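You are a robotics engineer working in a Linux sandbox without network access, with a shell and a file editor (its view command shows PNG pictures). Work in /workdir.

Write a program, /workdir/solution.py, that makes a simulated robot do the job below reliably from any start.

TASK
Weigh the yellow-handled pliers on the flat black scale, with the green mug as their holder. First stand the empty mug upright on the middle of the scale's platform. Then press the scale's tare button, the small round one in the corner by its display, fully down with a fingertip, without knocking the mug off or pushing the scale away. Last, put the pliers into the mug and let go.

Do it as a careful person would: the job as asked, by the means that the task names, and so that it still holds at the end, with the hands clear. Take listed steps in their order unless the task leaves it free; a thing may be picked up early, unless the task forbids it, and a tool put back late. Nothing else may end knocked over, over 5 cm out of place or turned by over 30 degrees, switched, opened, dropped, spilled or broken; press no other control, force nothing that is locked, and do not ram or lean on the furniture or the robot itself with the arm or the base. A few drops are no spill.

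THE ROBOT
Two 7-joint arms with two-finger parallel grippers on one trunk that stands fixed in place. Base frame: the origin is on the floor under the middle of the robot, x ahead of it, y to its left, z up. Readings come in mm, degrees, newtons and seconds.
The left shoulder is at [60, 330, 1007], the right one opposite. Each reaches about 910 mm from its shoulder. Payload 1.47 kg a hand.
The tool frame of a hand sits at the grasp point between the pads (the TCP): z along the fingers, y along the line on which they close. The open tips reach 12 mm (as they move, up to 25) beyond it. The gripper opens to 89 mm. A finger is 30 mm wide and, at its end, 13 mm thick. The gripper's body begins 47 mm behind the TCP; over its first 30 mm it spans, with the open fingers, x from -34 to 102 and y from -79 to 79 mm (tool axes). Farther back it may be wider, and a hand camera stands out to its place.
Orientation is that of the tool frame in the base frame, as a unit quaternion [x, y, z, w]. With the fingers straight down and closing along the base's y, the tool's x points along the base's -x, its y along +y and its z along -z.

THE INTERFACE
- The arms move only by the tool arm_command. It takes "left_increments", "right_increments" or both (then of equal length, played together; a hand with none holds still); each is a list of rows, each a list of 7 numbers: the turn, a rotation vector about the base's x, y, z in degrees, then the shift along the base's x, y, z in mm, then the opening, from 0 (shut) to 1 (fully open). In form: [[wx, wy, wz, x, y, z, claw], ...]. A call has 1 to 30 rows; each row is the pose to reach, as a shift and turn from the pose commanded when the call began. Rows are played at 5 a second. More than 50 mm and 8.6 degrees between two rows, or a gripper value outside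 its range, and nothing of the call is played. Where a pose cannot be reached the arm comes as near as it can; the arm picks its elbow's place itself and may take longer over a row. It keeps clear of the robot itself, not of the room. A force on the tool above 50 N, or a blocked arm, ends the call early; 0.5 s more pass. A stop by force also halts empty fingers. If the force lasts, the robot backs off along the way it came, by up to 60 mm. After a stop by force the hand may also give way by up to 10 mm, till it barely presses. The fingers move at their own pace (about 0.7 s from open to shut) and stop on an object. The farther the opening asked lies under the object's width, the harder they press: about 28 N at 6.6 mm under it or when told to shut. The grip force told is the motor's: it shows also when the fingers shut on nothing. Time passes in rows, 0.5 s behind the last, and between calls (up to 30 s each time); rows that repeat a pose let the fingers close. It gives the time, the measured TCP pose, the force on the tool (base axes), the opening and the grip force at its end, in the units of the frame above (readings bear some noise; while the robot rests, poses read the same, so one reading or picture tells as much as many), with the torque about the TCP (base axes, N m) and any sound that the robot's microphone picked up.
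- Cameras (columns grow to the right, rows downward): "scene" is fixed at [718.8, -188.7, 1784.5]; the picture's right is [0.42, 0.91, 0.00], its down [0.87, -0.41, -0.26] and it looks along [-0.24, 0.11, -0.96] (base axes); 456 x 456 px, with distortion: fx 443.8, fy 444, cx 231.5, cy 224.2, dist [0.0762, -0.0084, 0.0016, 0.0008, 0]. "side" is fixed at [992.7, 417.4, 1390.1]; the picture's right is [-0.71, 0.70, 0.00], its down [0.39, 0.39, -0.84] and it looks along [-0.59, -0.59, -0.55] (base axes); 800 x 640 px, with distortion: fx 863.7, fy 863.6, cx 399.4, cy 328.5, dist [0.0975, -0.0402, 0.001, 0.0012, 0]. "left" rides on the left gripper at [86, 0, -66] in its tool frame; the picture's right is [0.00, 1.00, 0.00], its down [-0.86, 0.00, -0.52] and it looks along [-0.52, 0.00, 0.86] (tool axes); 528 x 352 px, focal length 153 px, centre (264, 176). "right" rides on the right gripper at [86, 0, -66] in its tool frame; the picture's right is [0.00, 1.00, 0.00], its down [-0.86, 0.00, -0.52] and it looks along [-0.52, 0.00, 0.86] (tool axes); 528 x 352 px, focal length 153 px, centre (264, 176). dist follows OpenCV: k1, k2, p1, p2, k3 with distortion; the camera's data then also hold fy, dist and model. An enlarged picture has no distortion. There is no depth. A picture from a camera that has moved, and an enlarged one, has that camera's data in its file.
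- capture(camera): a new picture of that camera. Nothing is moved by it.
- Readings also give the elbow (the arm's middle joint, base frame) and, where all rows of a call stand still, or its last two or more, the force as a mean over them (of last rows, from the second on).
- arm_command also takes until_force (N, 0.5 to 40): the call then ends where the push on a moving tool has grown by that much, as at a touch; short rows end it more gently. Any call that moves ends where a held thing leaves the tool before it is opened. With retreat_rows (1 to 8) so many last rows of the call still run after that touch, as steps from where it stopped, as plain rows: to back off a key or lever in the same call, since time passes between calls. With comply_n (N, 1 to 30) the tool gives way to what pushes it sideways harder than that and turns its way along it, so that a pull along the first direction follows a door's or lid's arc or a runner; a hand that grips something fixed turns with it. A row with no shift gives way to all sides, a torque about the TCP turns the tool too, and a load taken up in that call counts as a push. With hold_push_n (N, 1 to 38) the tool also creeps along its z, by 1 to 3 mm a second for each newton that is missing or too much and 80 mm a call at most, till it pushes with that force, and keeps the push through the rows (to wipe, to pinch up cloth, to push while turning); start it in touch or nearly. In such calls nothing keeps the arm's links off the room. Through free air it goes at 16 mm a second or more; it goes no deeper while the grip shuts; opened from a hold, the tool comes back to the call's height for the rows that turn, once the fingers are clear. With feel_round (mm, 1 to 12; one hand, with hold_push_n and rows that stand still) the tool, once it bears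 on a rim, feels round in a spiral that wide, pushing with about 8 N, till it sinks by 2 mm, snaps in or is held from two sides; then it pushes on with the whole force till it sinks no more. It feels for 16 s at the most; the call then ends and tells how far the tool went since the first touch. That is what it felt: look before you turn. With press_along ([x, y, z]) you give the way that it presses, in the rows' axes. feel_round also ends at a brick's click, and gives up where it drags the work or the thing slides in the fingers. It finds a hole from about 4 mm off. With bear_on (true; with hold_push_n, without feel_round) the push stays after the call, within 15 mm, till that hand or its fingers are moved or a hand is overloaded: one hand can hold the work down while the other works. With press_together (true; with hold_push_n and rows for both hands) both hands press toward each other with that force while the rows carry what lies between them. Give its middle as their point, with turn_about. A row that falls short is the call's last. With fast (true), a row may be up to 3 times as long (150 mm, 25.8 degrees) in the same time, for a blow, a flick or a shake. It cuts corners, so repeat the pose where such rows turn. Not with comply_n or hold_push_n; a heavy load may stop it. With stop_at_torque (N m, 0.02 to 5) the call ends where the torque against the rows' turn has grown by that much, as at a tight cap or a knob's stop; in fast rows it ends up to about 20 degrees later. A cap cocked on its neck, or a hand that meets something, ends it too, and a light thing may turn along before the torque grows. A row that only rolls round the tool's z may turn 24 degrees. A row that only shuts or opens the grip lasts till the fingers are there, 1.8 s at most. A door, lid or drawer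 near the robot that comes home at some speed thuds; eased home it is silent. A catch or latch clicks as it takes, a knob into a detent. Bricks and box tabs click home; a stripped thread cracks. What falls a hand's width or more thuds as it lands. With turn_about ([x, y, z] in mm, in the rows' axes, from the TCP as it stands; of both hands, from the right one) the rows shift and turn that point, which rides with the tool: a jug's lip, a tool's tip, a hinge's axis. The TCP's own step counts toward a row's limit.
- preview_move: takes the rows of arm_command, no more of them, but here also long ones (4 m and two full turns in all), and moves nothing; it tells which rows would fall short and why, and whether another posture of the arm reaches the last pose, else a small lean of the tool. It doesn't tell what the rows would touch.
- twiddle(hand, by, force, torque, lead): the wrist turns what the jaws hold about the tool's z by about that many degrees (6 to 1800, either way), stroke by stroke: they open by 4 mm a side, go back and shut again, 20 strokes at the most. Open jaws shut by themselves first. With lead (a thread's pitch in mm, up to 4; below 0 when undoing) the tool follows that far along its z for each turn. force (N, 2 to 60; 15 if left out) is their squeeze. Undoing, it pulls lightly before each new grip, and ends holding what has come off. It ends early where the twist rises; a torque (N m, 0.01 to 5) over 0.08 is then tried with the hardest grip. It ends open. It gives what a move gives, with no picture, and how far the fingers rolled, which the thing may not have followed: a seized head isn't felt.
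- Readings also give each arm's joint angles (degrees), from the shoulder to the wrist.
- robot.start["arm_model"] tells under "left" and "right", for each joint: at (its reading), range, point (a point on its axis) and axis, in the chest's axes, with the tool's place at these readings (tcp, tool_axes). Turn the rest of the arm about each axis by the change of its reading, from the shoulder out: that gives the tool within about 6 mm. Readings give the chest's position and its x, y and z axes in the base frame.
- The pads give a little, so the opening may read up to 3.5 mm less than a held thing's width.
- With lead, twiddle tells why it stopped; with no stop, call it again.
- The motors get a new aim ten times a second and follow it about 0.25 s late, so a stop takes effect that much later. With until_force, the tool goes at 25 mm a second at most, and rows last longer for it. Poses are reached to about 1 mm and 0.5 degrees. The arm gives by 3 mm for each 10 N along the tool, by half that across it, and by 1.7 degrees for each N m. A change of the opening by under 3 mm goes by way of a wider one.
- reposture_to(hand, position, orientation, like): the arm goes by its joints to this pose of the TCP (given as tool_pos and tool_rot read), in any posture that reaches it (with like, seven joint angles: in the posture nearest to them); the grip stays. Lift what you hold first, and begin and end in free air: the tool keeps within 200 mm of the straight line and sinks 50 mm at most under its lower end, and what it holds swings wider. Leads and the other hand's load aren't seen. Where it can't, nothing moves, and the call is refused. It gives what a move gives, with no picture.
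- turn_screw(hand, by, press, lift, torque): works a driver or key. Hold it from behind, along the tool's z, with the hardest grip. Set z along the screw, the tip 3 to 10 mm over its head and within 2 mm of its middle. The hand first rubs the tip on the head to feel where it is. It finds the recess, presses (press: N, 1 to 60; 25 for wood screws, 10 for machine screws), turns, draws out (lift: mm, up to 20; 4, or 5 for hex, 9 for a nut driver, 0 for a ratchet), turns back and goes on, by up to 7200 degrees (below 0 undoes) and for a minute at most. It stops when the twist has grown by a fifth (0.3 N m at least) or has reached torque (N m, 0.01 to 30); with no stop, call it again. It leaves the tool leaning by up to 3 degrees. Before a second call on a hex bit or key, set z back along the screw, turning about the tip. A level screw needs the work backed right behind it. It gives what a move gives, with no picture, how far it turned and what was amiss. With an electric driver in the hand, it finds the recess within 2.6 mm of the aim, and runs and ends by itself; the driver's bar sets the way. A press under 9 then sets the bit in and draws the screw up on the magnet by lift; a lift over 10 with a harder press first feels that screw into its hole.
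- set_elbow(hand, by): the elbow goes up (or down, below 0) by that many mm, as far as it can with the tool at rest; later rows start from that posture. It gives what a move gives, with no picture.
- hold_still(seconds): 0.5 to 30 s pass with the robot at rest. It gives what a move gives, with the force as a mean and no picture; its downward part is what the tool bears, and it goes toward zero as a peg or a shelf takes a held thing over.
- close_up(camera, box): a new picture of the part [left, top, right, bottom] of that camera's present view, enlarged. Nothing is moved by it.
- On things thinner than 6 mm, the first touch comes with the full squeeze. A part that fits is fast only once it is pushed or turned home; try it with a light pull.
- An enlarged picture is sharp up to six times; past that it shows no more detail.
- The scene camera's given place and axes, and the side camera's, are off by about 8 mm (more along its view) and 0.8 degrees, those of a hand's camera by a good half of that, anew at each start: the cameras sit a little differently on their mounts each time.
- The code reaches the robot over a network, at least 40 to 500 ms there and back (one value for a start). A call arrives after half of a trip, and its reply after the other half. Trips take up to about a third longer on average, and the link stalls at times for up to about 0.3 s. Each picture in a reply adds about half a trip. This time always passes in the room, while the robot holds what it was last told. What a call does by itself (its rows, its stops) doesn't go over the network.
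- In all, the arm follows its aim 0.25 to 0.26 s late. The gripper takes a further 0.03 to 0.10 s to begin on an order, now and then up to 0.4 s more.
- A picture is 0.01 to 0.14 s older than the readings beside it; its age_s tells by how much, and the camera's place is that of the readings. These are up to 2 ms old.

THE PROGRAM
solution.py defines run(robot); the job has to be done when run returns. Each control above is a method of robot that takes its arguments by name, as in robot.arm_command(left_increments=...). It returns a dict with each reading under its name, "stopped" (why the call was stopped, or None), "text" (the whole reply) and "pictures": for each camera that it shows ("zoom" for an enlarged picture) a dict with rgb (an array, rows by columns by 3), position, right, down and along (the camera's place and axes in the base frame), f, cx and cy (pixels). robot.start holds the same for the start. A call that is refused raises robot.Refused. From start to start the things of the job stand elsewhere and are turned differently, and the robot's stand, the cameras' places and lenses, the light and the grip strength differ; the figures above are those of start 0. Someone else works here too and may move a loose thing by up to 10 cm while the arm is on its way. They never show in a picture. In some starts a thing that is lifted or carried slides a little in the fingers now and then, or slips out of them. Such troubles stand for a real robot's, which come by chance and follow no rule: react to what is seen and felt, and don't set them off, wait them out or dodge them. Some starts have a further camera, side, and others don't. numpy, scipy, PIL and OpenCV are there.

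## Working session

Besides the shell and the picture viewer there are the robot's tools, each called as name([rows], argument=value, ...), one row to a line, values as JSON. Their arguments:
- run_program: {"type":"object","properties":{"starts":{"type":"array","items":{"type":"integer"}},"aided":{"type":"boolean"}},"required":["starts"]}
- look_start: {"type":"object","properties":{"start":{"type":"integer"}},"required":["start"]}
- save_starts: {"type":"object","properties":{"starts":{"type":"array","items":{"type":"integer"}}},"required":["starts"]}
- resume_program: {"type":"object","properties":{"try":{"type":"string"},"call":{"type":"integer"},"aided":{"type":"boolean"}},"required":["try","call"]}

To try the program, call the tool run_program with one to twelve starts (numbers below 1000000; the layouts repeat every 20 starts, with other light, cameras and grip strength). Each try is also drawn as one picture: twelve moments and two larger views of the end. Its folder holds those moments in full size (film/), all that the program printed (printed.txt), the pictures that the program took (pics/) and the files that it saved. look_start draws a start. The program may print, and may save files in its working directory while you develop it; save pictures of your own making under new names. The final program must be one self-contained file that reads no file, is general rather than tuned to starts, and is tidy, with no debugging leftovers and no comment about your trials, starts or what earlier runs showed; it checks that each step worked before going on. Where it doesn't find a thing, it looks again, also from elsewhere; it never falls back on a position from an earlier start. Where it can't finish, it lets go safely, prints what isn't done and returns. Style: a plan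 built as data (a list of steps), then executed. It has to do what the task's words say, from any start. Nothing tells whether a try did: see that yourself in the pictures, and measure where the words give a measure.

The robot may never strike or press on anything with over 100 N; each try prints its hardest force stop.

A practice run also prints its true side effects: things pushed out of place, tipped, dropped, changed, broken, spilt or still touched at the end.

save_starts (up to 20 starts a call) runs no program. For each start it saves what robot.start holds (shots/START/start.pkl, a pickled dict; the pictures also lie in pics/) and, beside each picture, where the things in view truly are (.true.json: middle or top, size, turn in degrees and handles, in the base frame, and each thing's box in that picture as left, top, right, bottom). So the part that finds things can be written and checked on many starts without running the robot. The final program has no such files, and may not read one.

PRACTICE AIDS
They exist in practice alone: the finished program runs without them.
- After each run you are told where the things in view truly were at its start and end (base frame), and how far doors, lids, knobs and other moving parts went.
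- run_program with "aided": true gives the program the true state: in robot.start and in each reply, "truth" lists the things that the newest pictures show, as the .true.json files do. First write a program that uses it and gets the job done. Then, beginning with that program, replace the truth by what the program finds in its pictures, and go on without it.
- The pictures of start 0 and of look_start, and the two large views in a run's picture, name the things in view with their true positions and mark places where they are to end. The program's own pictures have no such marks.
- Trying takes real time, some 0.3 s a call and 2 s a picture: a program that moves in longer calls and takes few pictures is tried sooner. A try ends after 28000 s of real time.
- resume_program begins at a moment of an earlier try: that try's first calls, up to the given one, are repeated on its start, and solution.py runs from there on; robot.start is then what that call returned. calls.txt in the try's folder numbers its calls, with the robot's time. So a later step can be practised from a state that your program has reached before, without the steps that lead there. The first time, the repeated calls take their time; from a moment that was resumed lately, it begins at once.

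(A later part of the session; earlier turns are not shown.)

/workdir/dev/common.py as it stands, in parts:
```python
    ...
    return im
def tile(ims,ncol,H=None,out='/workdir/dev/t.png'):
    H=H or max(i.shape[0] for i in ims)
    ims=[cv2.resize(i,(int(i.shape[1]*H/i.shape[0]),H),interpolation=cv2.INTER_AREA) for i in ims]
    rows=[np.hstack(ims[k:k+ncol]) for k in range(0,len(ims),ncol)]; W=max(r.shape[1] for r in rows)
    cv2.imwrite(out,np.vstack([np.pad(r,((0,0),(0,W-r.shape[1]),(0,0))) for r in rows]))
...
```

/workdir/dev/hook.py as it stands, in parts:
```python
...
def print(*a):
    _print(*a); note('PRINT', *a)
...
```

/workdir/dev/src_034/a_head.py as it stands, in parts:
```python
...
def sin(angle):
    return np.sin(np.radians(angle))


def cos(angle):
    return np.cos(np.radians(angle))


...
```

run_program(starts=[6102,6106,6107,6109,6112,6114,6116,6117,6118,6108,6113,6115])

```text
start 6102: the program ran to its end; ended at 175 s after 128 calls; force stops 0; side effects: none; picture: runs/034_start6102/film.png
truly, at the start (base frame, mm): mug middle [853.0, 26.0, 847.0], turned 88.0 degrees; kitchen scale pan top [580.0, 118.0, 818.0], turned 0.0 degrees; kitchen scale tare button middle [635.0, 14.0, 819.0], slid to -0.0 (shut 0.0, open 2.0); pliers middle [594.0, -247.0, 808.0], turned 8.0 degrees; duct tape roll middle [532.0, -124.0, 825.0], turned -52.0 degrees; kitchen scale middle [580.0, 100.0, 809.0], turned 0.0 degrees; pliers handle middle [607.0, -270.0, 809.0], turned to 0.0 degrees (shut 0.0, open 28.0)
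truly, at the end (base frame, mm): mug middle [583.0, 135.0, 865.0], turned 76.0 degrees; kitchen scale pan top [580.0, 118.0, 818.0], turned 0.0 degrees; kitchen scale tare button middle [635.0, 14.0, 819.0], slid to -0.0 (shut 0.0, open 2.0); pliers middle [579.0, 129.0, 899.0], turned 41.0 degrees; roller wheel middle [558.0, -389.0, 816.0], turned to -0.2 degrees (shut 0.0, open 360.0); seam roller middle [519.0, -451.0, 812.0], turned -122.0 degrees; pliers handle middle [598.0, 114.0, 909.0], turned to 0.0 degrees (shut 0.0, open 28.0); tape release button middle [596.0, -532.0, 817.0], slid to -0.0 (shut 0.0, open 3.0); tape measure middle [573.0, -559.0, 817.0], turned -21.0 degrees; tape strip middle [699.0, -410.0, 800.0], turned -86.0 degrees; duct tape roll middle [532.0, -124.0, 825.0], turned -52.0 degrees; kitchen scale middle [580.0, 100.0, 809.0], turned 0.0 degrees; pencil middle [325.0, -605.0, 804.0], turned -98.0 degrees; measuring tape middle [657.0, -619.0, 817.0], slid to 50.0 (shut 0.0, open 50.0); paint brush middle [260.0, -630.0, 808.0], turned 94.0 degrees
truly, parts that move: kitchen scale tare button slides from 0 (shut) to 2 (open) mm: -0 at the start, -0 to 2 on the way, -0 at the end; pliers handle turns from 0 (shut) to 28 (open) degrees: 0 at the start, 0 to 0 on the way, 0 at the end; roller wheel turns from 0 (shut) to 360 (open) degrees: -0.2 at the start, -0.2 to -0.2 on the way, -0.2 at the end; tape release button slides from 0 (shut) to 3 (open) mm: -0 at the start, -0 to -0 on the way, -0 at the end; measuring tape slides from 0 (shut) to 50 (open) mm: 50 at the start, 44 to 50 on the way, 50 at the end
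Done.

start 6106: the program ran to its end; ended at 169 s after 128 calls; force stops 0; side effects: none; picture: runs/034_start6106/film.png
truly, at the start (base frame, mm): mug middle [882.0, 44.0, 847.0], turned 69.0 degrees; kitchen scale pan top [580.0, 168.0, 818.0], turned 0.0 degrees; kitchen scale tare button middle [635.0, 64.0, 819.0], slid to -0.0 (shut 0.0, open 2.0); pliers middle [530.0, -240.0, 808.0], turned -37.0 degrees; duct tape roll middle [532.0, -74.0, 825.0], turned -52.0 degrees; pliers handle middle [524.0, -265.0, 809.0], turned to 0.0 degrees (shut 0.0, open 28.0); kitchen scale middle [580.0, 150.0, 809.0], turned 0.0 degrees; roller wheel middle [558.0, -339.0, 816.0], turned to -0.2 degrees (shut 0.0, open 360.0); seam roller middle [519.0, -401.0, 812.0], turned -122.0 degrees
truly, at the end (base frame, mm): mug middle [583.0, 184.0, 865.0], turned 79.0 degrees; kitchen scale pan top [580.0, 168.0, 818.0], turned 0.0 degrees; kitchen scale tare button middle [635.0, 64.0, 819.0], slid to -0.0 (shut 0.0, open 2.0); pliers middle [581.0, 179.0, 899.0], turned 40.0 degrees; roller wheel middle [558.0, -339.0, 816.0], turned to -0.2 degrees (shut 0.0, open 360.0); seam roller middle [519.0, -401.0, 812.0], turned -122.0 degrees; pliers handle middle [600.0, 163.0, 909.0], turned to 0.0 degrees (shut 0.0, open 28.0); tape release button middle [596.0, -482.0, 817.0], slid to -0.0 (shut 0.0, open 3.0); tape measure middle [573.0, -509.0, 817.0], turned -21.0 degrees; measuring tape middle [610.0, -551.0, 817.0], slid to 44.0 (shut 0.0, open 50.0); tape strip middle [699.0, -360.0, 800.0], turned -86.0 degrees; kitchen scale middle [580.0, 150.0, 809.0], turned 0.0 degrees; pencil middle [325.0, -555.0, 804.0], turned -98.0 degrees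; duct tape roll middle [532.0, -74.0, 825.0], turned -52.0 degrees; measuring tape middle [657.0, -569.0, 817.0], slid to 50.0 (shut 0.0, open 50.0); eraser middle [375.0, -630.0, 806.0], turned -65.0 degrees
truly, parts that move: kitchen scale tare button slides from 0 (shut) to 2 (open) mm: -0 at the start, -0 to 2 on the way, -0 at the end; pliers handle turns from 0 (shut) to 28 (open) degrees: 0 at the start, 0 to 0 on the way, 0 at the end; roller wheel turns from 0 (shut) to 360 (open) degrees: -0.2 at the start, -0.2 to -0.2 on the way, -0.2 at the end; tape release button slides from 0 (shut) to 3 (open) mm: -0 at the start, -0 to -0 on the way, -0 at the end; measuring tape slides from 0 (shut) to 50 (open) mm: 44 at the start, 44 to 50 on the way, 50 at the end
Done.

start 6107: the program ran to its end; ended at 298 s after 199 calls; force stops 0; side effects: none; picture: runs/034_start6107/film.png
truly, at the start (base frame, mm): mug middle [886.0, 51.0, 847.0], turned -32.0 degrees; kitchen scale pan top [580.0, 168.0, 818.0], turned 0.0 degrees; kitchen scale tare button middle [635.0, 64.0, 819.0], slid to -0.0 (shut 0.0, open 2.0); pliers middle [581.0, -275.0, 808.0], turned 5.0 degrees; duct tape roll middle [532.0, -74.0, 825.0], turned -52.0 degrees; kitchen scale middle [580.0, 150.0, 809.0], turned 0.0 degrees; roller wheel middle [558.0, -339.0, 816.0], turned to -0.2 degrees (shut 0.0, open 360.0); pliers handle middle [594.0, -298.0, 809.0], turned to 0.0 degrees (shut 0.0, open 28.0); seam roller middle [519.0, -401.0, 812.0], turned -122.0 degrees
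truly, at the end (base frame, mm): mug middle [596.0, 161.0, 865.0], turned -11.0 degrees; kitchen scale pan top [580.0, 168.0, 818.0], turned 0.0 degrees; kitchen scale tare button middle [635.0, 64.0, 819.0], slid to -0.0 (shut 0.0, open 2.0); pliers middle [578.0, 177.0, 899.0], turned 47.0 degrees; roller wheel middle [558.0, -339.0, 816.0], turned to -0.2 degrees (shut 0.0, open 360.0); seam roller middle [519.0, -401.0, 812.0], turned -122.0 degrees; pliers handle middle [599.0, 163.0, 908.0], turned to 0.6 degrees (shut 0.0, open 28.0); tape release button middle [596.0, -482.0, 817.0], slid to -0.0 (shut 0.0, open 3.0); tape measure middle [573.0, -509.0, 817.0], turned -21.0 degrees; measuring tape middle [610.0, -551.0, 817.0], slid to 44.0 (shut 0.0, open 50.0); tape strip middle [699.0, -360.0, 800.0], turned -86.0 degrees; kitchen scale middle [580.0, 150.0, 809.0], turned 0.0 degrees; duct tape roll middle [532.0, -74.0, 825.0], turned -52.0 degrees; measuring tape middle [657.0, -569.0, 817.0], slid to 50.0 (shut 0.0, open 50.0); measuring tape middle [704.0, -587.0, 817.0], slid to 50.0 (shut 0.0, open 50.0)
truly, parts that move: kitchen scale tare button slides from 0 (shut) to 2 (open) mm: -0 at the start, -0 to 2 on the way, -0 at the end; roller wheel turns from 0 (shut) to 360 (open) degrees: -0.2 at the start, -0.2 to -0.2 on the way, -0.2 at the end; pliers handle turns from 0 (shut) to 28 (open) degrees: 0 at the start, 0 to 0.6 on the way, 0.6 at the end; tape release button slides from 0 (shut) to 3 (open) mm: -0 at the start, -0 to -0 on the way, -0 at the end; measuring tape slides from 0 (shut) to 50 (open) mm: 44 at the start, 44 to 50 on the way, 50 at the end
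stand the mug on the middle of the platform: the mug can't be seen at the expected place
put the pliers into the mug: the right arm stopped: stopped in row 9 (right hand): the held thing left the tool; the commanded pose is now the measured one
Done.

start 6109: the program ran to its end; ended at 212 s after 128 calls; force stops 0; side effects: none; picture: runs/034_start6109/film.png
truly, at the start (base frame, mm): mug middle [847.0, 86.0, 847.0], turned -159.0 degrees; kitchen scale pan top [580.0, 168.0, 818.0], turned 0.0 degrees; kitchen scale tare button middle [635.0, 64.0, 819.0], slid to -0.0 (shut 0.0, open 2.0); pliers middle [570.0, -260.0, 808.0], turned 0.0 degrees; duct tape roll middle [532.0, -74.0, 825.0], turned -52.0 degrees; pliers handle middle [581.0, -284.0, 809.0], turned to 0.0 degrees (shut 0.0, open 28.0); roller wheel middle [558.0, -339.0, 816.0], turned to -0.2 degrees (shut 0.0, open 360.0); kitchen scale middle [580.0, 150.0, 809.0], turned 0.0 degrees; tape strip middle [705.0, -68.0, 800.0], turned -87.0 degrees
truly, at the end (base frame, mm): mug middle [563.0, 158.0, 865.0], turned -160.0 degrees; kitchen scale pan top [580.0, 168.0, 818.0], turned 0.0 degrees; kitchen scale tare button middle [635.0, 64.0, 819.0], slid to -0.0 (shut 0.0, open 2.0); pliers middle [579.0, 176.0, 899.0], turned 45.0 degrees; roller wheel middle [558.0, -339.0, 816.0], turned to -0.2 degrees (shut 0.0, open 360.0); seam roller middle [519.0, -401.0, 812.0], turned -122.0 degrees; pliers handle middle [600.0, 162.0, 908.0], turned to 0.3 degrees (shut 0.0, open 28.0); tape release button middle [596.0, -482.0, 817.0], slid to -0.0 (shut 0.0, open 3.0); tape measure middle [573.0, -509.0, 817.0], turned -21.0 degrees; tape strip middle [699.0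, -360.0, 800.0], turned -86.0 degrees; duct tape roll middle [532.0, -74.0, 825.0], turned -52.0 degrees; kitchen scale middle [580.0, 150.0, 809.0], turned 0.0 degrees; pencil middle [325.0, -555.0, 804.0], turned -98.0 degrees; eraser middle [375.0, -630.0, 806.0], turned -65.0 degrees; paint brush middle [260.0, -580.0, 808.0], turned 94.0 degrees
truly, parts that move: kitchen scale tare button slides from 0 (shut) to 2 (open) mm: -0 at the start, -0 to 2 on the way, -0 at the end; pliers handle turns from 0 (shut) to 28 (open) degrees: 0 at the start, 0 to 0.3 on the way, 0.3 at the end; roller wheel turns from 0 (shut) to 360 (open) degrees: -0.2 at the start, -0.2 to -0.2 on the way, -0.2 at the end; tape release button slides from 0 (shut) to 3 (open) mm: -0 at the start, -0 to -0 on the way, -0 at the end; measuring tape slides from 0 (shut) to 50 (open) mm: 44 at the start, 44 to 50 on the way, 44 at the end; measuring tape hook slides from 0 (shut) to 50 (open) mm: 50 at the start, 50 to 50 on the way, 50 at the end
Done.

start 6112: the program ran to its end; ended at 205 s after 136 calls; force stops 0; side effects: none; picture: runs/034_start6112/film.png
truly, at the start (base frame, mm): mug middle [857.0, 35.0, 847.0], turned 132.0 degrees; kitchen scale pan top [580.0, 118.0, 818.0], turned 0.0 degrees; kitchen scale tare button middle [635.0, 14.0, 819.0], slid to -0.0 (shut 0.0, open 2.0); pliers middle [581.0, -253.0, 808.0], turned 10.0 degrees; duct tape roll middle [532.0, -124.0, 825.0], turned -52.0 degrees; kitchen scale middle [580.0, 100.0, 809.0], turned 0.0 degrees; pliers handle middle [595.0, -275.0, 809.0], turned to 0.0 degrees (shut 0.0, open 28.0)
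truly, at the end (base frame, mm): mug middle [566.0, 125.0, 865.0], turned 127.0 degrees; kitchen scale pan top [580.0, 118.0, 818.0], turned 0.0 degrees; kitchen scale tare button middle [635.0, 14.0, 819.0], slid to -0.0 (shut 0.0, open 2.0); pliers middle [578.0, 122.0, 899.0], turned 42.0 degrees; roller wheel middle [558.0, -389.0, 816.0], turned to -0.2 degrees (shut 0.0, open 360.0); seam roller middle [519.0, -451.0, 812.0], turned -122.0 degrees; pliers handle middle [597.0, 107.0, 909.0], turned to 0.1 degrees (shut 0.0, open 28.0); tape release button middle [596.0, -532.0, 817.0], slid to -0.0 (shut 0.0, open 3.0); tape measure middle [573.0, -559.0, 817.0], turned -21.0 degrees; duct tape roll middle [532.0, -124.0, 825.0], turned -52.0 degrees; tape strip middle [699.0, -410.0, 800.0], turned -86.0 degrees; measuring tape middle [610.0, -601.0, 817.0], slid to 44.0 (shut 0.0, open 50.0); kitchen scale middle [580.0, 100.0, 809.0], turned 0.0 degrees; pencil middle [325.0, -605.0, 804.0], turned -98.0 degrees; measuring tape middle [657.0, -619.0, 817.0], slid to 50.0 (shut 0.0, open 50.0)
truly, parts that move: kitchen scale tare button slides from 0 (shut) to 2 (open) mm: -0 at the start, -0 to 2 on the way, -0 at the end; pliers handle turns from 0 (shut) to 28 (open) degrees: 0 at the start, 0 to 0.1 on the way, 0.1 at the end; roller wheel turns from 0 (shut) to 360 (open) degrees: -0.2 at the start, -0.2 to -0.2 on the way, -0.2 at the end; tape release button slides from 0 (shut) to 3 (open) mm: -0 at the start, -0 to -0 on the way, -0 at the end; measuring tape slides from 0 (shut) to 50 (open) mm: 44 at the start, 44 to 50 on the way, 50 at the end
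Done.

start 6114: the program ran to its end; ended at 204 s after 145 calls; force stops 0; side effects: none; picture: runs/034_start6114/film.png
truly, at the start (base frame, mm): mug middle [868.0, -53.0, 847.0], turned -177.0 degrees; kitchen scale pan top [580.0, 68.0, 818.0], turned 0.0 degrees; kitchen scale tare button middle [635.0, -36.0, 819.0], slid to -0.0 (shut 0.0, open 2.0); pliers middle [581.0, -313.0, 808.0], turned -165.0 degrees; duct tape roll middle [532.0, -174.0, 825.0], turned -52.0 degrees; kitchen scale middle [580.0, 50.0, 809.0], turned 0.0 degrees; pliers handle middle [565.0, -293.0, 809.0], turned to 0.0 degrees (shut 0.0, open 28.0)
truly, at the end (base frame, mm): mug middle [561.0, 63.0, 865.0], turned -175.0 degrees; kitchen scale pan top [580.0, 68.0, 818.0], turned 0.0 degrees; kitchen scale tare button middle [635.0, -36.0, 819.0], slid to -0.0 (shut 0.0, open 2.0); pliers middle [580.0, 77.0, 899.0], turned 39.0 degrees; roller wheel middle [558.0, -439.0, 816.0], turned to -0.2 degrees (shut 0.0, open 360.0); seam roller middle [519.0, -501.0, 812.0], turned -122.0 degrees; pliers handle middle [599.0, 61.0, 909.0], turned to 0.1 degrees (shut 0.0, open 28.0); duct tape roll middle [532.0, -174.0, 825.0], turned -52.0 degrees; tape release button middle [596.0, -582.0, 817.0], slid to -0.0 (shut 0.0, open 3.0); tape measure middle [573.0, -609.0, 817.0], turned -21.0 degrees; tape strip middle [699.0, -460.0, 800.0], turned -86.0 degrees; measuring tape middle [610.0, -651.0, 817.0], slid to 44.0 (shut 0.0, open 50.0); kitchen scale middle [580.0, 50.0, 809.0], turned 0.0 degrees; pencil middle [325.0, -655.0, 804.0], turned -98.0 degrees; measuring tape middle [657.0, -669.0, 817.0], slid to 50.0 (shut 0.0, open 50.0);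 tape strip middle [705.0, -168.0, 800.0], turned -87.0 degrees
truly, parts that move: kitchen scale tare button slides from 0 (shut) to 2 (open) mm: -0 at the start, -0 to 2 on the way, -0 at the end; pliers handle turns from 0 (shut) to 28 (open) degrees: 0 at the start, 0 to 0.1 on the way, 0.1 at the end; roller wheel turns from 0 (shut) to 360 (open) degrees: -0.2 at the start, -0.2 to -0.2 on the way, -0.2 at the end; tape release button slides from 0 (shut) to 3 (open) mm: -0 at the start, -0 to -0 on the way, -0 at the end; measuring tape slides from 0 (shut) to 50 (open) mm: 44 at the start, 44 to 50 on the way, 50 at the end
stand the mug on the middle of the platform: the mug can't be seen at the expected place
Done.

start 6116: the program ran to its end; ended at 207 s after 129 calls; force stops 0; side effects: none; picture: runs/034_start6116/film.png
truly, at the start (base frame, mm): mug middle [841.0, -52.0, 847.0], turned -85.0 degrees; kitchen scale pan top [580.0, 68.0, 818.0], turned 0.0 degrees; kitchen scale tare button middle [635.0, -36.0, 819.0], slid to -0.0 (shut 0.0, open 2.0); pliers middle [615.0, -352.0, 808.0], turned -14.0 degrees; duct tape roll middle [532.0, -174.0, 825.0], turned -52.0 degrees; kitchen scale middle [580.0, 50.0, 809.0], turned 0.0 degrees
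truly, at the end (base frame, mm): mug middle [570.0, 49.0, 865.0], turned -117.0 degrees; kitchen scale pan top [580.0, 68.0, 818.0], turned 0.0 degrees; kitchen scale tare button middle [635.0, -36.0, 819.0], slid to -0.0 (shut 0.0, open 2.0); pliers middle [582.0, 81.0, 904.0], turned 46.0 degrees; roller wheel middle [558.0, -439.0, 816.0], turned to -0.2 degrees (shut 0.0, open 360.0); seam roller middle [519.0, -501.0, 812.0], turned -122.0 degrees; pliers handle middle [601.0, 60.0, 914.0], turned to 4.0 degrees (shut 0.0, open 28.0); tape release button middle [596.0, -582.0, 817.0], slid to -0.0 (shut 0.0, open 3.0); duct tape roll middle [532.0, -174.0, 825.0], turned -52.0 degrees; tape measure middle [573.0, -609.0, 817.0], turned -21.0 degrees; tape strip middle [699.0, -460.0, 800.0], turned -86.0 degrees; measuring tape middle [610.0, -651.0, 817.0], slid to 44.0 (shut 0.0, open 50.0); kitchen scale middle [580.0, 50.0, 809.0], turned 0.0 degrees; pencil middle [325.0, -655.0, 804.0], turned -98.0 degrees; measuring tape middle [657.0, -669.0, 817.0], slid to 50.0 (shut 0.0, open 50.0)
truly, parts that move: kitchen scale tare button slides from 0 (shut) to 2 (open) mm: -0 at the start, -0 to 2 on the way, -0 at the end; pliers handle turns from 0 (shut) to 28 (open) degrees: 0 at the start, 0 to 4 on the way, 4 at the end; roller wheel turns from 0 (shut) to 360 (open) degrees: -0.2 at the start, -0.2 to -0.2 on the way, -0.2 at the end; tape release button slides from 0 (shut) to 3 (open) mm: -0 at the start, -0 to -0 on the way, -0 at the end; measuring tape slides from 0 (shut) to 50 (open) mm: 44 at the start, 44 to 50 on the way, 50 at the end
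Done.

start 6117: the program ran to its end; ended at 238 s after 151 calls; force stops 0; side effects: none; picture: runs/034_start6117/film.png
truly, at the start (base frame, mm): mug middle [845.0, 26.0, 847.0], turned 3.0 degrees; kitchen scale pan top [580.0, 118.0, 818.0], turned 0.0 degrees; kitchen scale tare button middle [635.0, 14.0, 819.0], slid to -0.0 (shut 0.0, open 2.0); pliers middle [563.0, -288.0, 808.0], turned -141.0 degrees; duct tape roll middle [532.0, -124.0, 825.0], turned -52.0 degrees; pliers handle middle [540.0, -276.0, 809.0], turned to 0.0 degrees (shut 0.0, open 28.0); kitchen scale middle [580.0, 100.0, 809.0], turned 0.0 degrees
truly, at the end (base frame, mm): mug middle [597.0, 115.0, 865.0], turned 3.0 degrees; kitchen scale pan top [580.0, 118.0, 818.0], turned 0.0 degrees; kitchen scale tare button middle [635.0, 14.0, 819.0], slid to -0.0 (shut 0.0, open 2.0); pliers middle [580.0, 126.0, 899.0], turned 41.0 degrees; roller wheel middle [558.0, -389.0, 816.0], turned to -0.2 degrees (shut 0.0, open 360.0); seam roller middle [519.0, -451.0, 812.0], turned -122.0 degrees; pliers handle middle [599.0, 111.0, 909.0], turned to -0.0 degrees (shut 0.0, open 28.0); duct tape roll middle [532.0, -124.0, 825.0], turned -52.0 degrees; tape release button middle [596.0, -532.0, 817.0], slid to -0.0 (shut 0.0, open 3.0); tape measure middle [573.0, -559.0, 817.0], turned -21.0 degrees; tape strip middle [699.0, -410.0, 800.0], turned -86.0 degrees; measuring tape middle [610.0, -601.0, 817.0], slid to 44.0 (shut 0.0, open 50.0); kitchen scale middle [580.0, 100.0, 809.0], turned 0.0 degrees; pencil middle [325.0, -605.0, 804.0], turned -98.0 degrees; measuring tape middle [657.0, -619.0, 817.0], slid to 50.0 (shut 0.0, open 50.0);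 tape strip middle [705.0, -118.0, 800.0], turned -87.0 degrees
truly, parts that move: kitchen scale tare button slides from 0 (shut) to 2 (open) mm: -0 at the start, -0 to 2 on the way, -0 at the end; pliers handle turns from 0 (shut) to 28 (open) degrees: 0 at the start, 0 to 0.6 on the way, -0 at the end; roller wheel turns from 0 (shut) to 360 (open) degrees: -0.2 at the start, -0.2 to -0.2 on the way, -0.2 at the end; tape release button slides from 0 (shut) to 3 (open) mm: -0 at the start, -0 to -0 on the way, -0 at the end; measuring tape slides from 0 (shut) to 50 (open) mm: 44 at the start, 44 to 50 on the way, 50 at the end
put the pliers into the mug: the pliers can't be seen at the expected place
Done.

start 6118: the program ran to its end; ended at 227 s after 132 calls; force stops 0; side effects: none; picture: runs/034_start6118/film.png
truly, at the start (base frame, mm): mug middle [825.0, -9.0, 847.0], turned 118.0 degrees; kitchen scale pan top [580.0, 118.0, 818.0], turned 0.0 degrees; kitchen scale tare button middle [635.0, 14.0, 819.0], slid to -0.0 (shut 0.0, open 2.0); pliers middle [563.0, -237.0, 808.0], turned -175.0 degrees; duct tape roll middle [532.0, -124.0, 825.0], turned -52.0 degrees; pliers handle middle [550.0, -214.0, 809.0], turned to 0.0 degrees (shut 0.0, open 28.0); kitchen scale middle [580.0, 100.0, 809.0], turned 0.0 degrees
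truly, at the end (base frame, mm): mug middle [570.0, 130.0, 865.0], turned 119.0 degrees; kitchen scale pan top [580.0, 118.0, 818.0], turned 0.0 degrees; kitchen scale tare button middle [635.0, 14.0, 819.0], slid to -0.0 (shut 0.0, open 2.0); pliers middle [579.0, 126.0, 899.0], turned 46.0 degrees; roller wheel middle [558.0, -389.0, 816.0], turned to -0.2 degrees (shut 0.0, open 360.0); seam roller middle [519.0, -451.0, 812.0], turned -122.0 degrees; pliers handle middle [599.0, 111.0, 909.0], turned to 1.4 degrees (shut 0.0, open 28.0); tape release button middle [596.0, -532.0, 817.0], slid to -0.0 (shut 0.0, open 3.0); tape measure middle [573.0, -559.0, 817.0], turned -21.0 degrees; duct tape roll middle [532.0, -124.0, 825.0], turned -52.0 degrees; tape strip middle [699.0, -410.0, 800.0], turned -86.0 degrees; measuring tape middle [610.0, -601.0, 817.0], slid to 44.0 (shut 0.0, open 50.0); kitchen scale middle [580.0, 100.0, 809.0], turned 0.0 degrees; pencil middle [325.0, -605.0, 804.0], turned -98.0 degrees; measuring tape middle [657.0, -619.0, 817.0], slid to 50.0 (shut 0.0, open 50.0)
truly, parts that move: kitchen scale tare button slides from 0 (shut) to 2 (open) mm: -0 at the start, -0 to 2 on the way, -0 at the end; pliers handle turns from 0 (shut) to 28 (open) degrees: 0 at the start, 0 to 1.4 on the way, 1.4 at the end; roller wheel turns from 0 (shut) to 360 (open) degrees: -0.2 at the start, -0.2 to -0.2 on the way, -0.2 at the end; tape release button slides from 0 (shut) to 3 (open) mm: -0 at the start, -0 to -0 on the way, -0 at the end; measuring tape slides from 0 (shut) to 50 (open) mm: 44 at the start, 44 to 50 on the way, 50 at the end
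Done.

start 6108: the program ran to its end; ended at 232 s after 159 calls; force stops 0; side effects: none; picture: runs/034_start6108/film.png
truly, at the start (base frame, mm): mug middle [799.0, 27.0, 847.0], turned 139.0 degrees; kitchen scale pan top [580.0, 118.0, 818.0], turned 0.0 degrees; kitchen scale tare button middle [635.0, 14.0, 819.0], slid to -0.0 (shut 0.0, open 2.0); pliers middle [580.0, -273.0, 808.0], turned -121.0 degrees; duct tape roll middle [532.0, -124.0, 825.0], turned -52.0 degrees; kitchen scale middle [580.0, 100.0, 809.0], turned 0.0 degrees; pliers handle middle [554.0, -270.0, 809.0], turned to 0.0 degrees (shut 0.0, open 28.0)
truly, at the end (base frame, mm): mug middle [568.0, 129.0, 865.0], turned 132.0 degrees; kitchen scale pan top [580.0, 118.0, 818.0], turned 0.0 degrees; kitchen scale tare button middle [635.0, 14.0, 819.0], slid to -0.0 (shut 0.0, open 2.0); pliers middle [581.0, 128.0, 899.0], turned 42.0 degrees; roller wheel middle [558.0, -389.0, 816.0], turned to -0.2 degrees (shut 0.0, open 360.0); seam roller middle [519.0, -451.0, 812.0], turned -122.0 degrees; pliers handle middle [600.0, 113.0, 909.0], turned to -0.0 degrees (shut 0.0, open 28.0); tape release button middle [596.0, -532.0, 817.0], slid to -0.0 (shut 0.0, open 3.0); tape measure middle [573.0, -559.0, 817.0], turned -21.0 degrees; tape strip middle [699.0, -410.0, 800.0], turned -86.0 degrees; measuring tape middle [610.0, -601.0, 817.0], slid to 44.0 (shut 0.0, open 50.0); kitchen scale middle [580.0, 100.0, 809.0], turned 0.0 degrees; duct tape roll middle [532.0, -124.0, 825.0], turned -52.0 degrees; pencil middle [325.0, -605.0, 804.0], turned -98.0 degrees; measuring tape middle [657.0, -619.0, 817.0], slid to 50.0 (shut 0.0, open 50.0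); eraser middle [375.0, -680.0, 806.0], turned -65.0 degrees
truly, parts that move: kitchen scale tare button slides from 0 (shut) to 2 (open) mm: -0 at the start, -0 to 2 on the way, -0 at the end; pliers handle turns from 0 (shut) to 28 (open) degrees: 0 at the start, 0 to 0 on the way, -0 at the end; roller wheel turns from 0 (shut) to 360 (open) degrees: -0.2 at the start, -0.2 to -0.2 on the way, -0.2 at the end; tape release button slides from 0 (shut) to 3 (open) mm: -0 at the start, -0 to -0 on the way, -0 at the end; measuring tape slides from 0 (shut) to 50 (open) mm: 44 at the start, 44 to 50 on the way, 50 at the end
put the pliers into the mug: the right arm stopped: stopped in row 11 (right hand): the held thing left the tool; the commanded pose is now the measured one
Done.

start 6113: the program ran to its end; ended at 216 s after 155 calls; force stops 0; side effects: none; picture: runs/034_start6113/film.png
truly, at the start (base frame, mm): mug middle [620.0, 600.0, 847.0], turned -76.0 degrees; kitchen scale pan top [362.0, 458.0, 818.0], turned 45.0 degrees; kitchen scale tare button middle [474.0, 424.0, 819.0], slid to -0.0 (shut 0.0, open 2.0); pliers middle [596.0, 158.0, 808.0], turned -151.0 degrees; kitchen scale middle [375.0, 446.0, 809.0], turned 45.0 degrees; duct tape roll middle [499.0, 254.0, 825.0], turned -7.0 degrees
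truly, at the end (base frame, mm): mug middle [353.0, 443.0, 865.0], turned -122.0 degrees; kitchen scale pan top [362.0, 458.0, 818.0], turned 45.0 degrees; kitchen scale tare button middle [474.0, 424.0, 819.0], slid to -0.0 (shut 0.0, open 2.0); pliers middle [375.0, 461.0, 899.0], turned -36.0 degrees; pliers handle middle [364.0, 438.0, 908.0], turned to 0.1 degrees (shut 0.0, open 28.0); kitchen scale middle [375.0, 446.0, 809.0], turned 45.0 degrees; oil dish middle [516.0, -367.0, 820.0], turned -45.0 degrees; paint brush middle [665.0, -297.0, 808.0], turned 139.0 degrees; pencil middle [693.0, -233.0, 804.0], turned -53.0 degrees; beeswax block middle [647.0, -399.0, 811.0], turned -33.0 degrees; seam roller middle [722.0, 14.0, 812.0], turned -77.0 degrees
truly, parts that move: kitchen scale tare button slides from 0 (shut) to 2 (open) mm: -0 at the start, -0 to 2 on the way, -0 at the end; pliers handle turns from 0 (shut) to 28 (open) degrees: 0 at the start, 0 to 0.1 on the way, 0.1 at the end; roller wheel turns from 0 (shut) to 360 (open) degrees: -0.2 at the start, -0.2 to -0.2 on the way, -0.2 at the end; tape release button slides from 0 (shut) to 3 (open) mm: -0 at the start, -0 to -0 on the way, -0 at the end; measuring tape slides from 0 (shut) to 50 (open) mm: 44 at the start, 44 to 44 on the way, 44 at the end
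stand the mug on the middle of the platform: the hand doesn't hold the mug
Done.

start 6115: the program ran to its end; ended at 267 s after 185 calls; force stops 0; side effects: none; picture: runs/034_start6115/film.png
truly, at the start (base frame, mm): mug middle [780.0, 23.0, 847.0], turned 157.0 degrees; kitchen scale pan top [580.0, 118.0, 818.0], turned 0.0 degrees; kitchen scale tare button middle [635.0, 14.0, 819.0], slid to -0.0 (shut 0.0, open 2.0); pliers middle [534.0, -293.0, 808.0], turned -21.0 degrees; duct tape roll middle [532.0, -124.0, 825.0], turned -52.0 degrees; kitchen scale middle [580.0, 100.0, 809.0], turned 0.0 degrees
truly, at the end (base frame, mm): mug middle [563.0, 120.0, 865.0], turned 158.0 degrees; kitchen scale pan top [580.0, 118.0, 818.0], turned 0.0 degrees; kitchen scale tare button middle [635.0, 14.0, 819.0], slid to -0.0 (shut 0.0, open 2.0); pliers middle [580.0, 126.0, 899.0], turned 41.0 degrees; roller wheel middle [558.0, -389.0, 816.0], turned to -0.2 degrees (shut 0.0, open 360.0); seam roller middle [519.0, -451.0, 812.0], turned -122.0 degrees; pliers handle middle [599.0, 110.0, 909.0], turned to 0.1 degrees (shut 0.0, open 28.0); tape release button middle [596.0, -532.0, 817.0], slid to -0.0 (shut 0.0, open 3.0); tape measure middle [573.0, -559.0, 817.0], turned -21.0 degrees; measuring tape middle [610.0, -601.0, 817.0], slid to 44.0 (shut 0.0, open 50.0); tape strip middle [699.0, -410.0, 800.0], turned -86.0 degrees; kitchen scale middle [580.0, 100.0, 809.0], turned 0.0 degrees; duct tape roll middle [532.0, -124.0, 825.0], turned -52.0 degrees; pencil middle [325.0, -605.0, 804.0], turned -98.0 degrees; measuring tape middle [657.0, -619.0, 817.0], slid to 50.0 (shut 0.0, open 50.0); eraser middle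 [375.0, -680.0, 806.0], turned -65.0 degrees
truly, parts that move: kitchen scale tare button slides from 0 (shut) to 2 (open) mm: -0 at the start, -0 to 2 on the way, -0 at the end; pliers handle turns from 0 (shut) to 28 (open) degrees: 0 at the start, 0 to 28 on the way, 0.1 at the end; roller wheel turns from 0 (shut) to 360 (open) degrees: -0.2 at the start, -0.2 to -0.2 on the way, -0.2 at the end; tape release button slides from 0 (shut) to 3 (open) mm: -0 at the start, -0 to -0 on the way, -0 at the end; measuring tape slides from 0 (shut) to 50 (open) mm: 44 at the start, 44 to 50 on the way, 50 at the end
put the pliers into the mug: the pliers can't be seen at the expected place
Done.
```

```bash
cd /workdir; ls runs/034_start6102/film | tr '\n' ' '; ls runs/034_start6102/pics | tail -6 | tr '\n' ' '; cat > dev/ends.py <<'EOF'
import sys,glob,cv2,numpy as np
ims=[]
for d in sorted(glob.glob(f'/workdir/runs/{sys.argv[1]}_start*')):
    im=cv2.imread(d+'/film.png'); 
    fs=[f for f in sorted(glob.glob(d+'/pics/*.png'))][-3:]
    t=[cv2.resize(i,(int(i.shape[1]*210/i.shape[0]),210),interpolation=cv2.INTER_AREA) for i in map(cv2.imread,fs[:1])]
    t=np.hstack(t); cv2.putText(t,d[-4:],(3,14),0,0.5,(0,255,255),1); ims.append(t)
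W=max(i.shape[1] for i in ims); ims=[np.pad(i,((0,0),(0,W-i.shape[1]),(0,0))) for i in ims]
cv2.imwrite('/workdir/dev/t.png',np.vstack([np.hstack(ims[k:k+6]) for k in range(0,len(ims),6)]))
EOF
python3 dev/ends.py 034; python3 - <<'EOF'
import numpy as np
R=[(583,135,76,580,118),(583,184,79,580,168),(596,161,-11,580,168),(563,158,-160,580,168),(566,125,127,580,118),(561,63,-175,580,68),(570,49,-117,580,68),(597,115,3,580,118),(570,130,119,580,118),(568,129,132,580,118),(353,443,-122,362,458),(563,120,158,580,118)]
print([round(float(np.hypot(x-18.7*np.cos(np.radians(a))-px,y-18.7*np.sin(np.radians(a))-py)),1) for x,y,a,px,py in R])
EOF
```

```text
00_0s.png 01_5s.png 02_22s.png 03_36s.png 04_51s.png 05_67s.png 06_86s.png 07_98s.png 08_118s.png 09_133s.png 10_163s.png 11_175s.png 148_zoom.json 148_zoom.png 150_zoom.json 150_zoom.png 151_zoom.json 151_zoom.png [1.9, 2.4, 4.2, 3.6, 8.4, 3.4, 2.8, 4.3, 4.5, 2.9, 1.3, 5.0]
```

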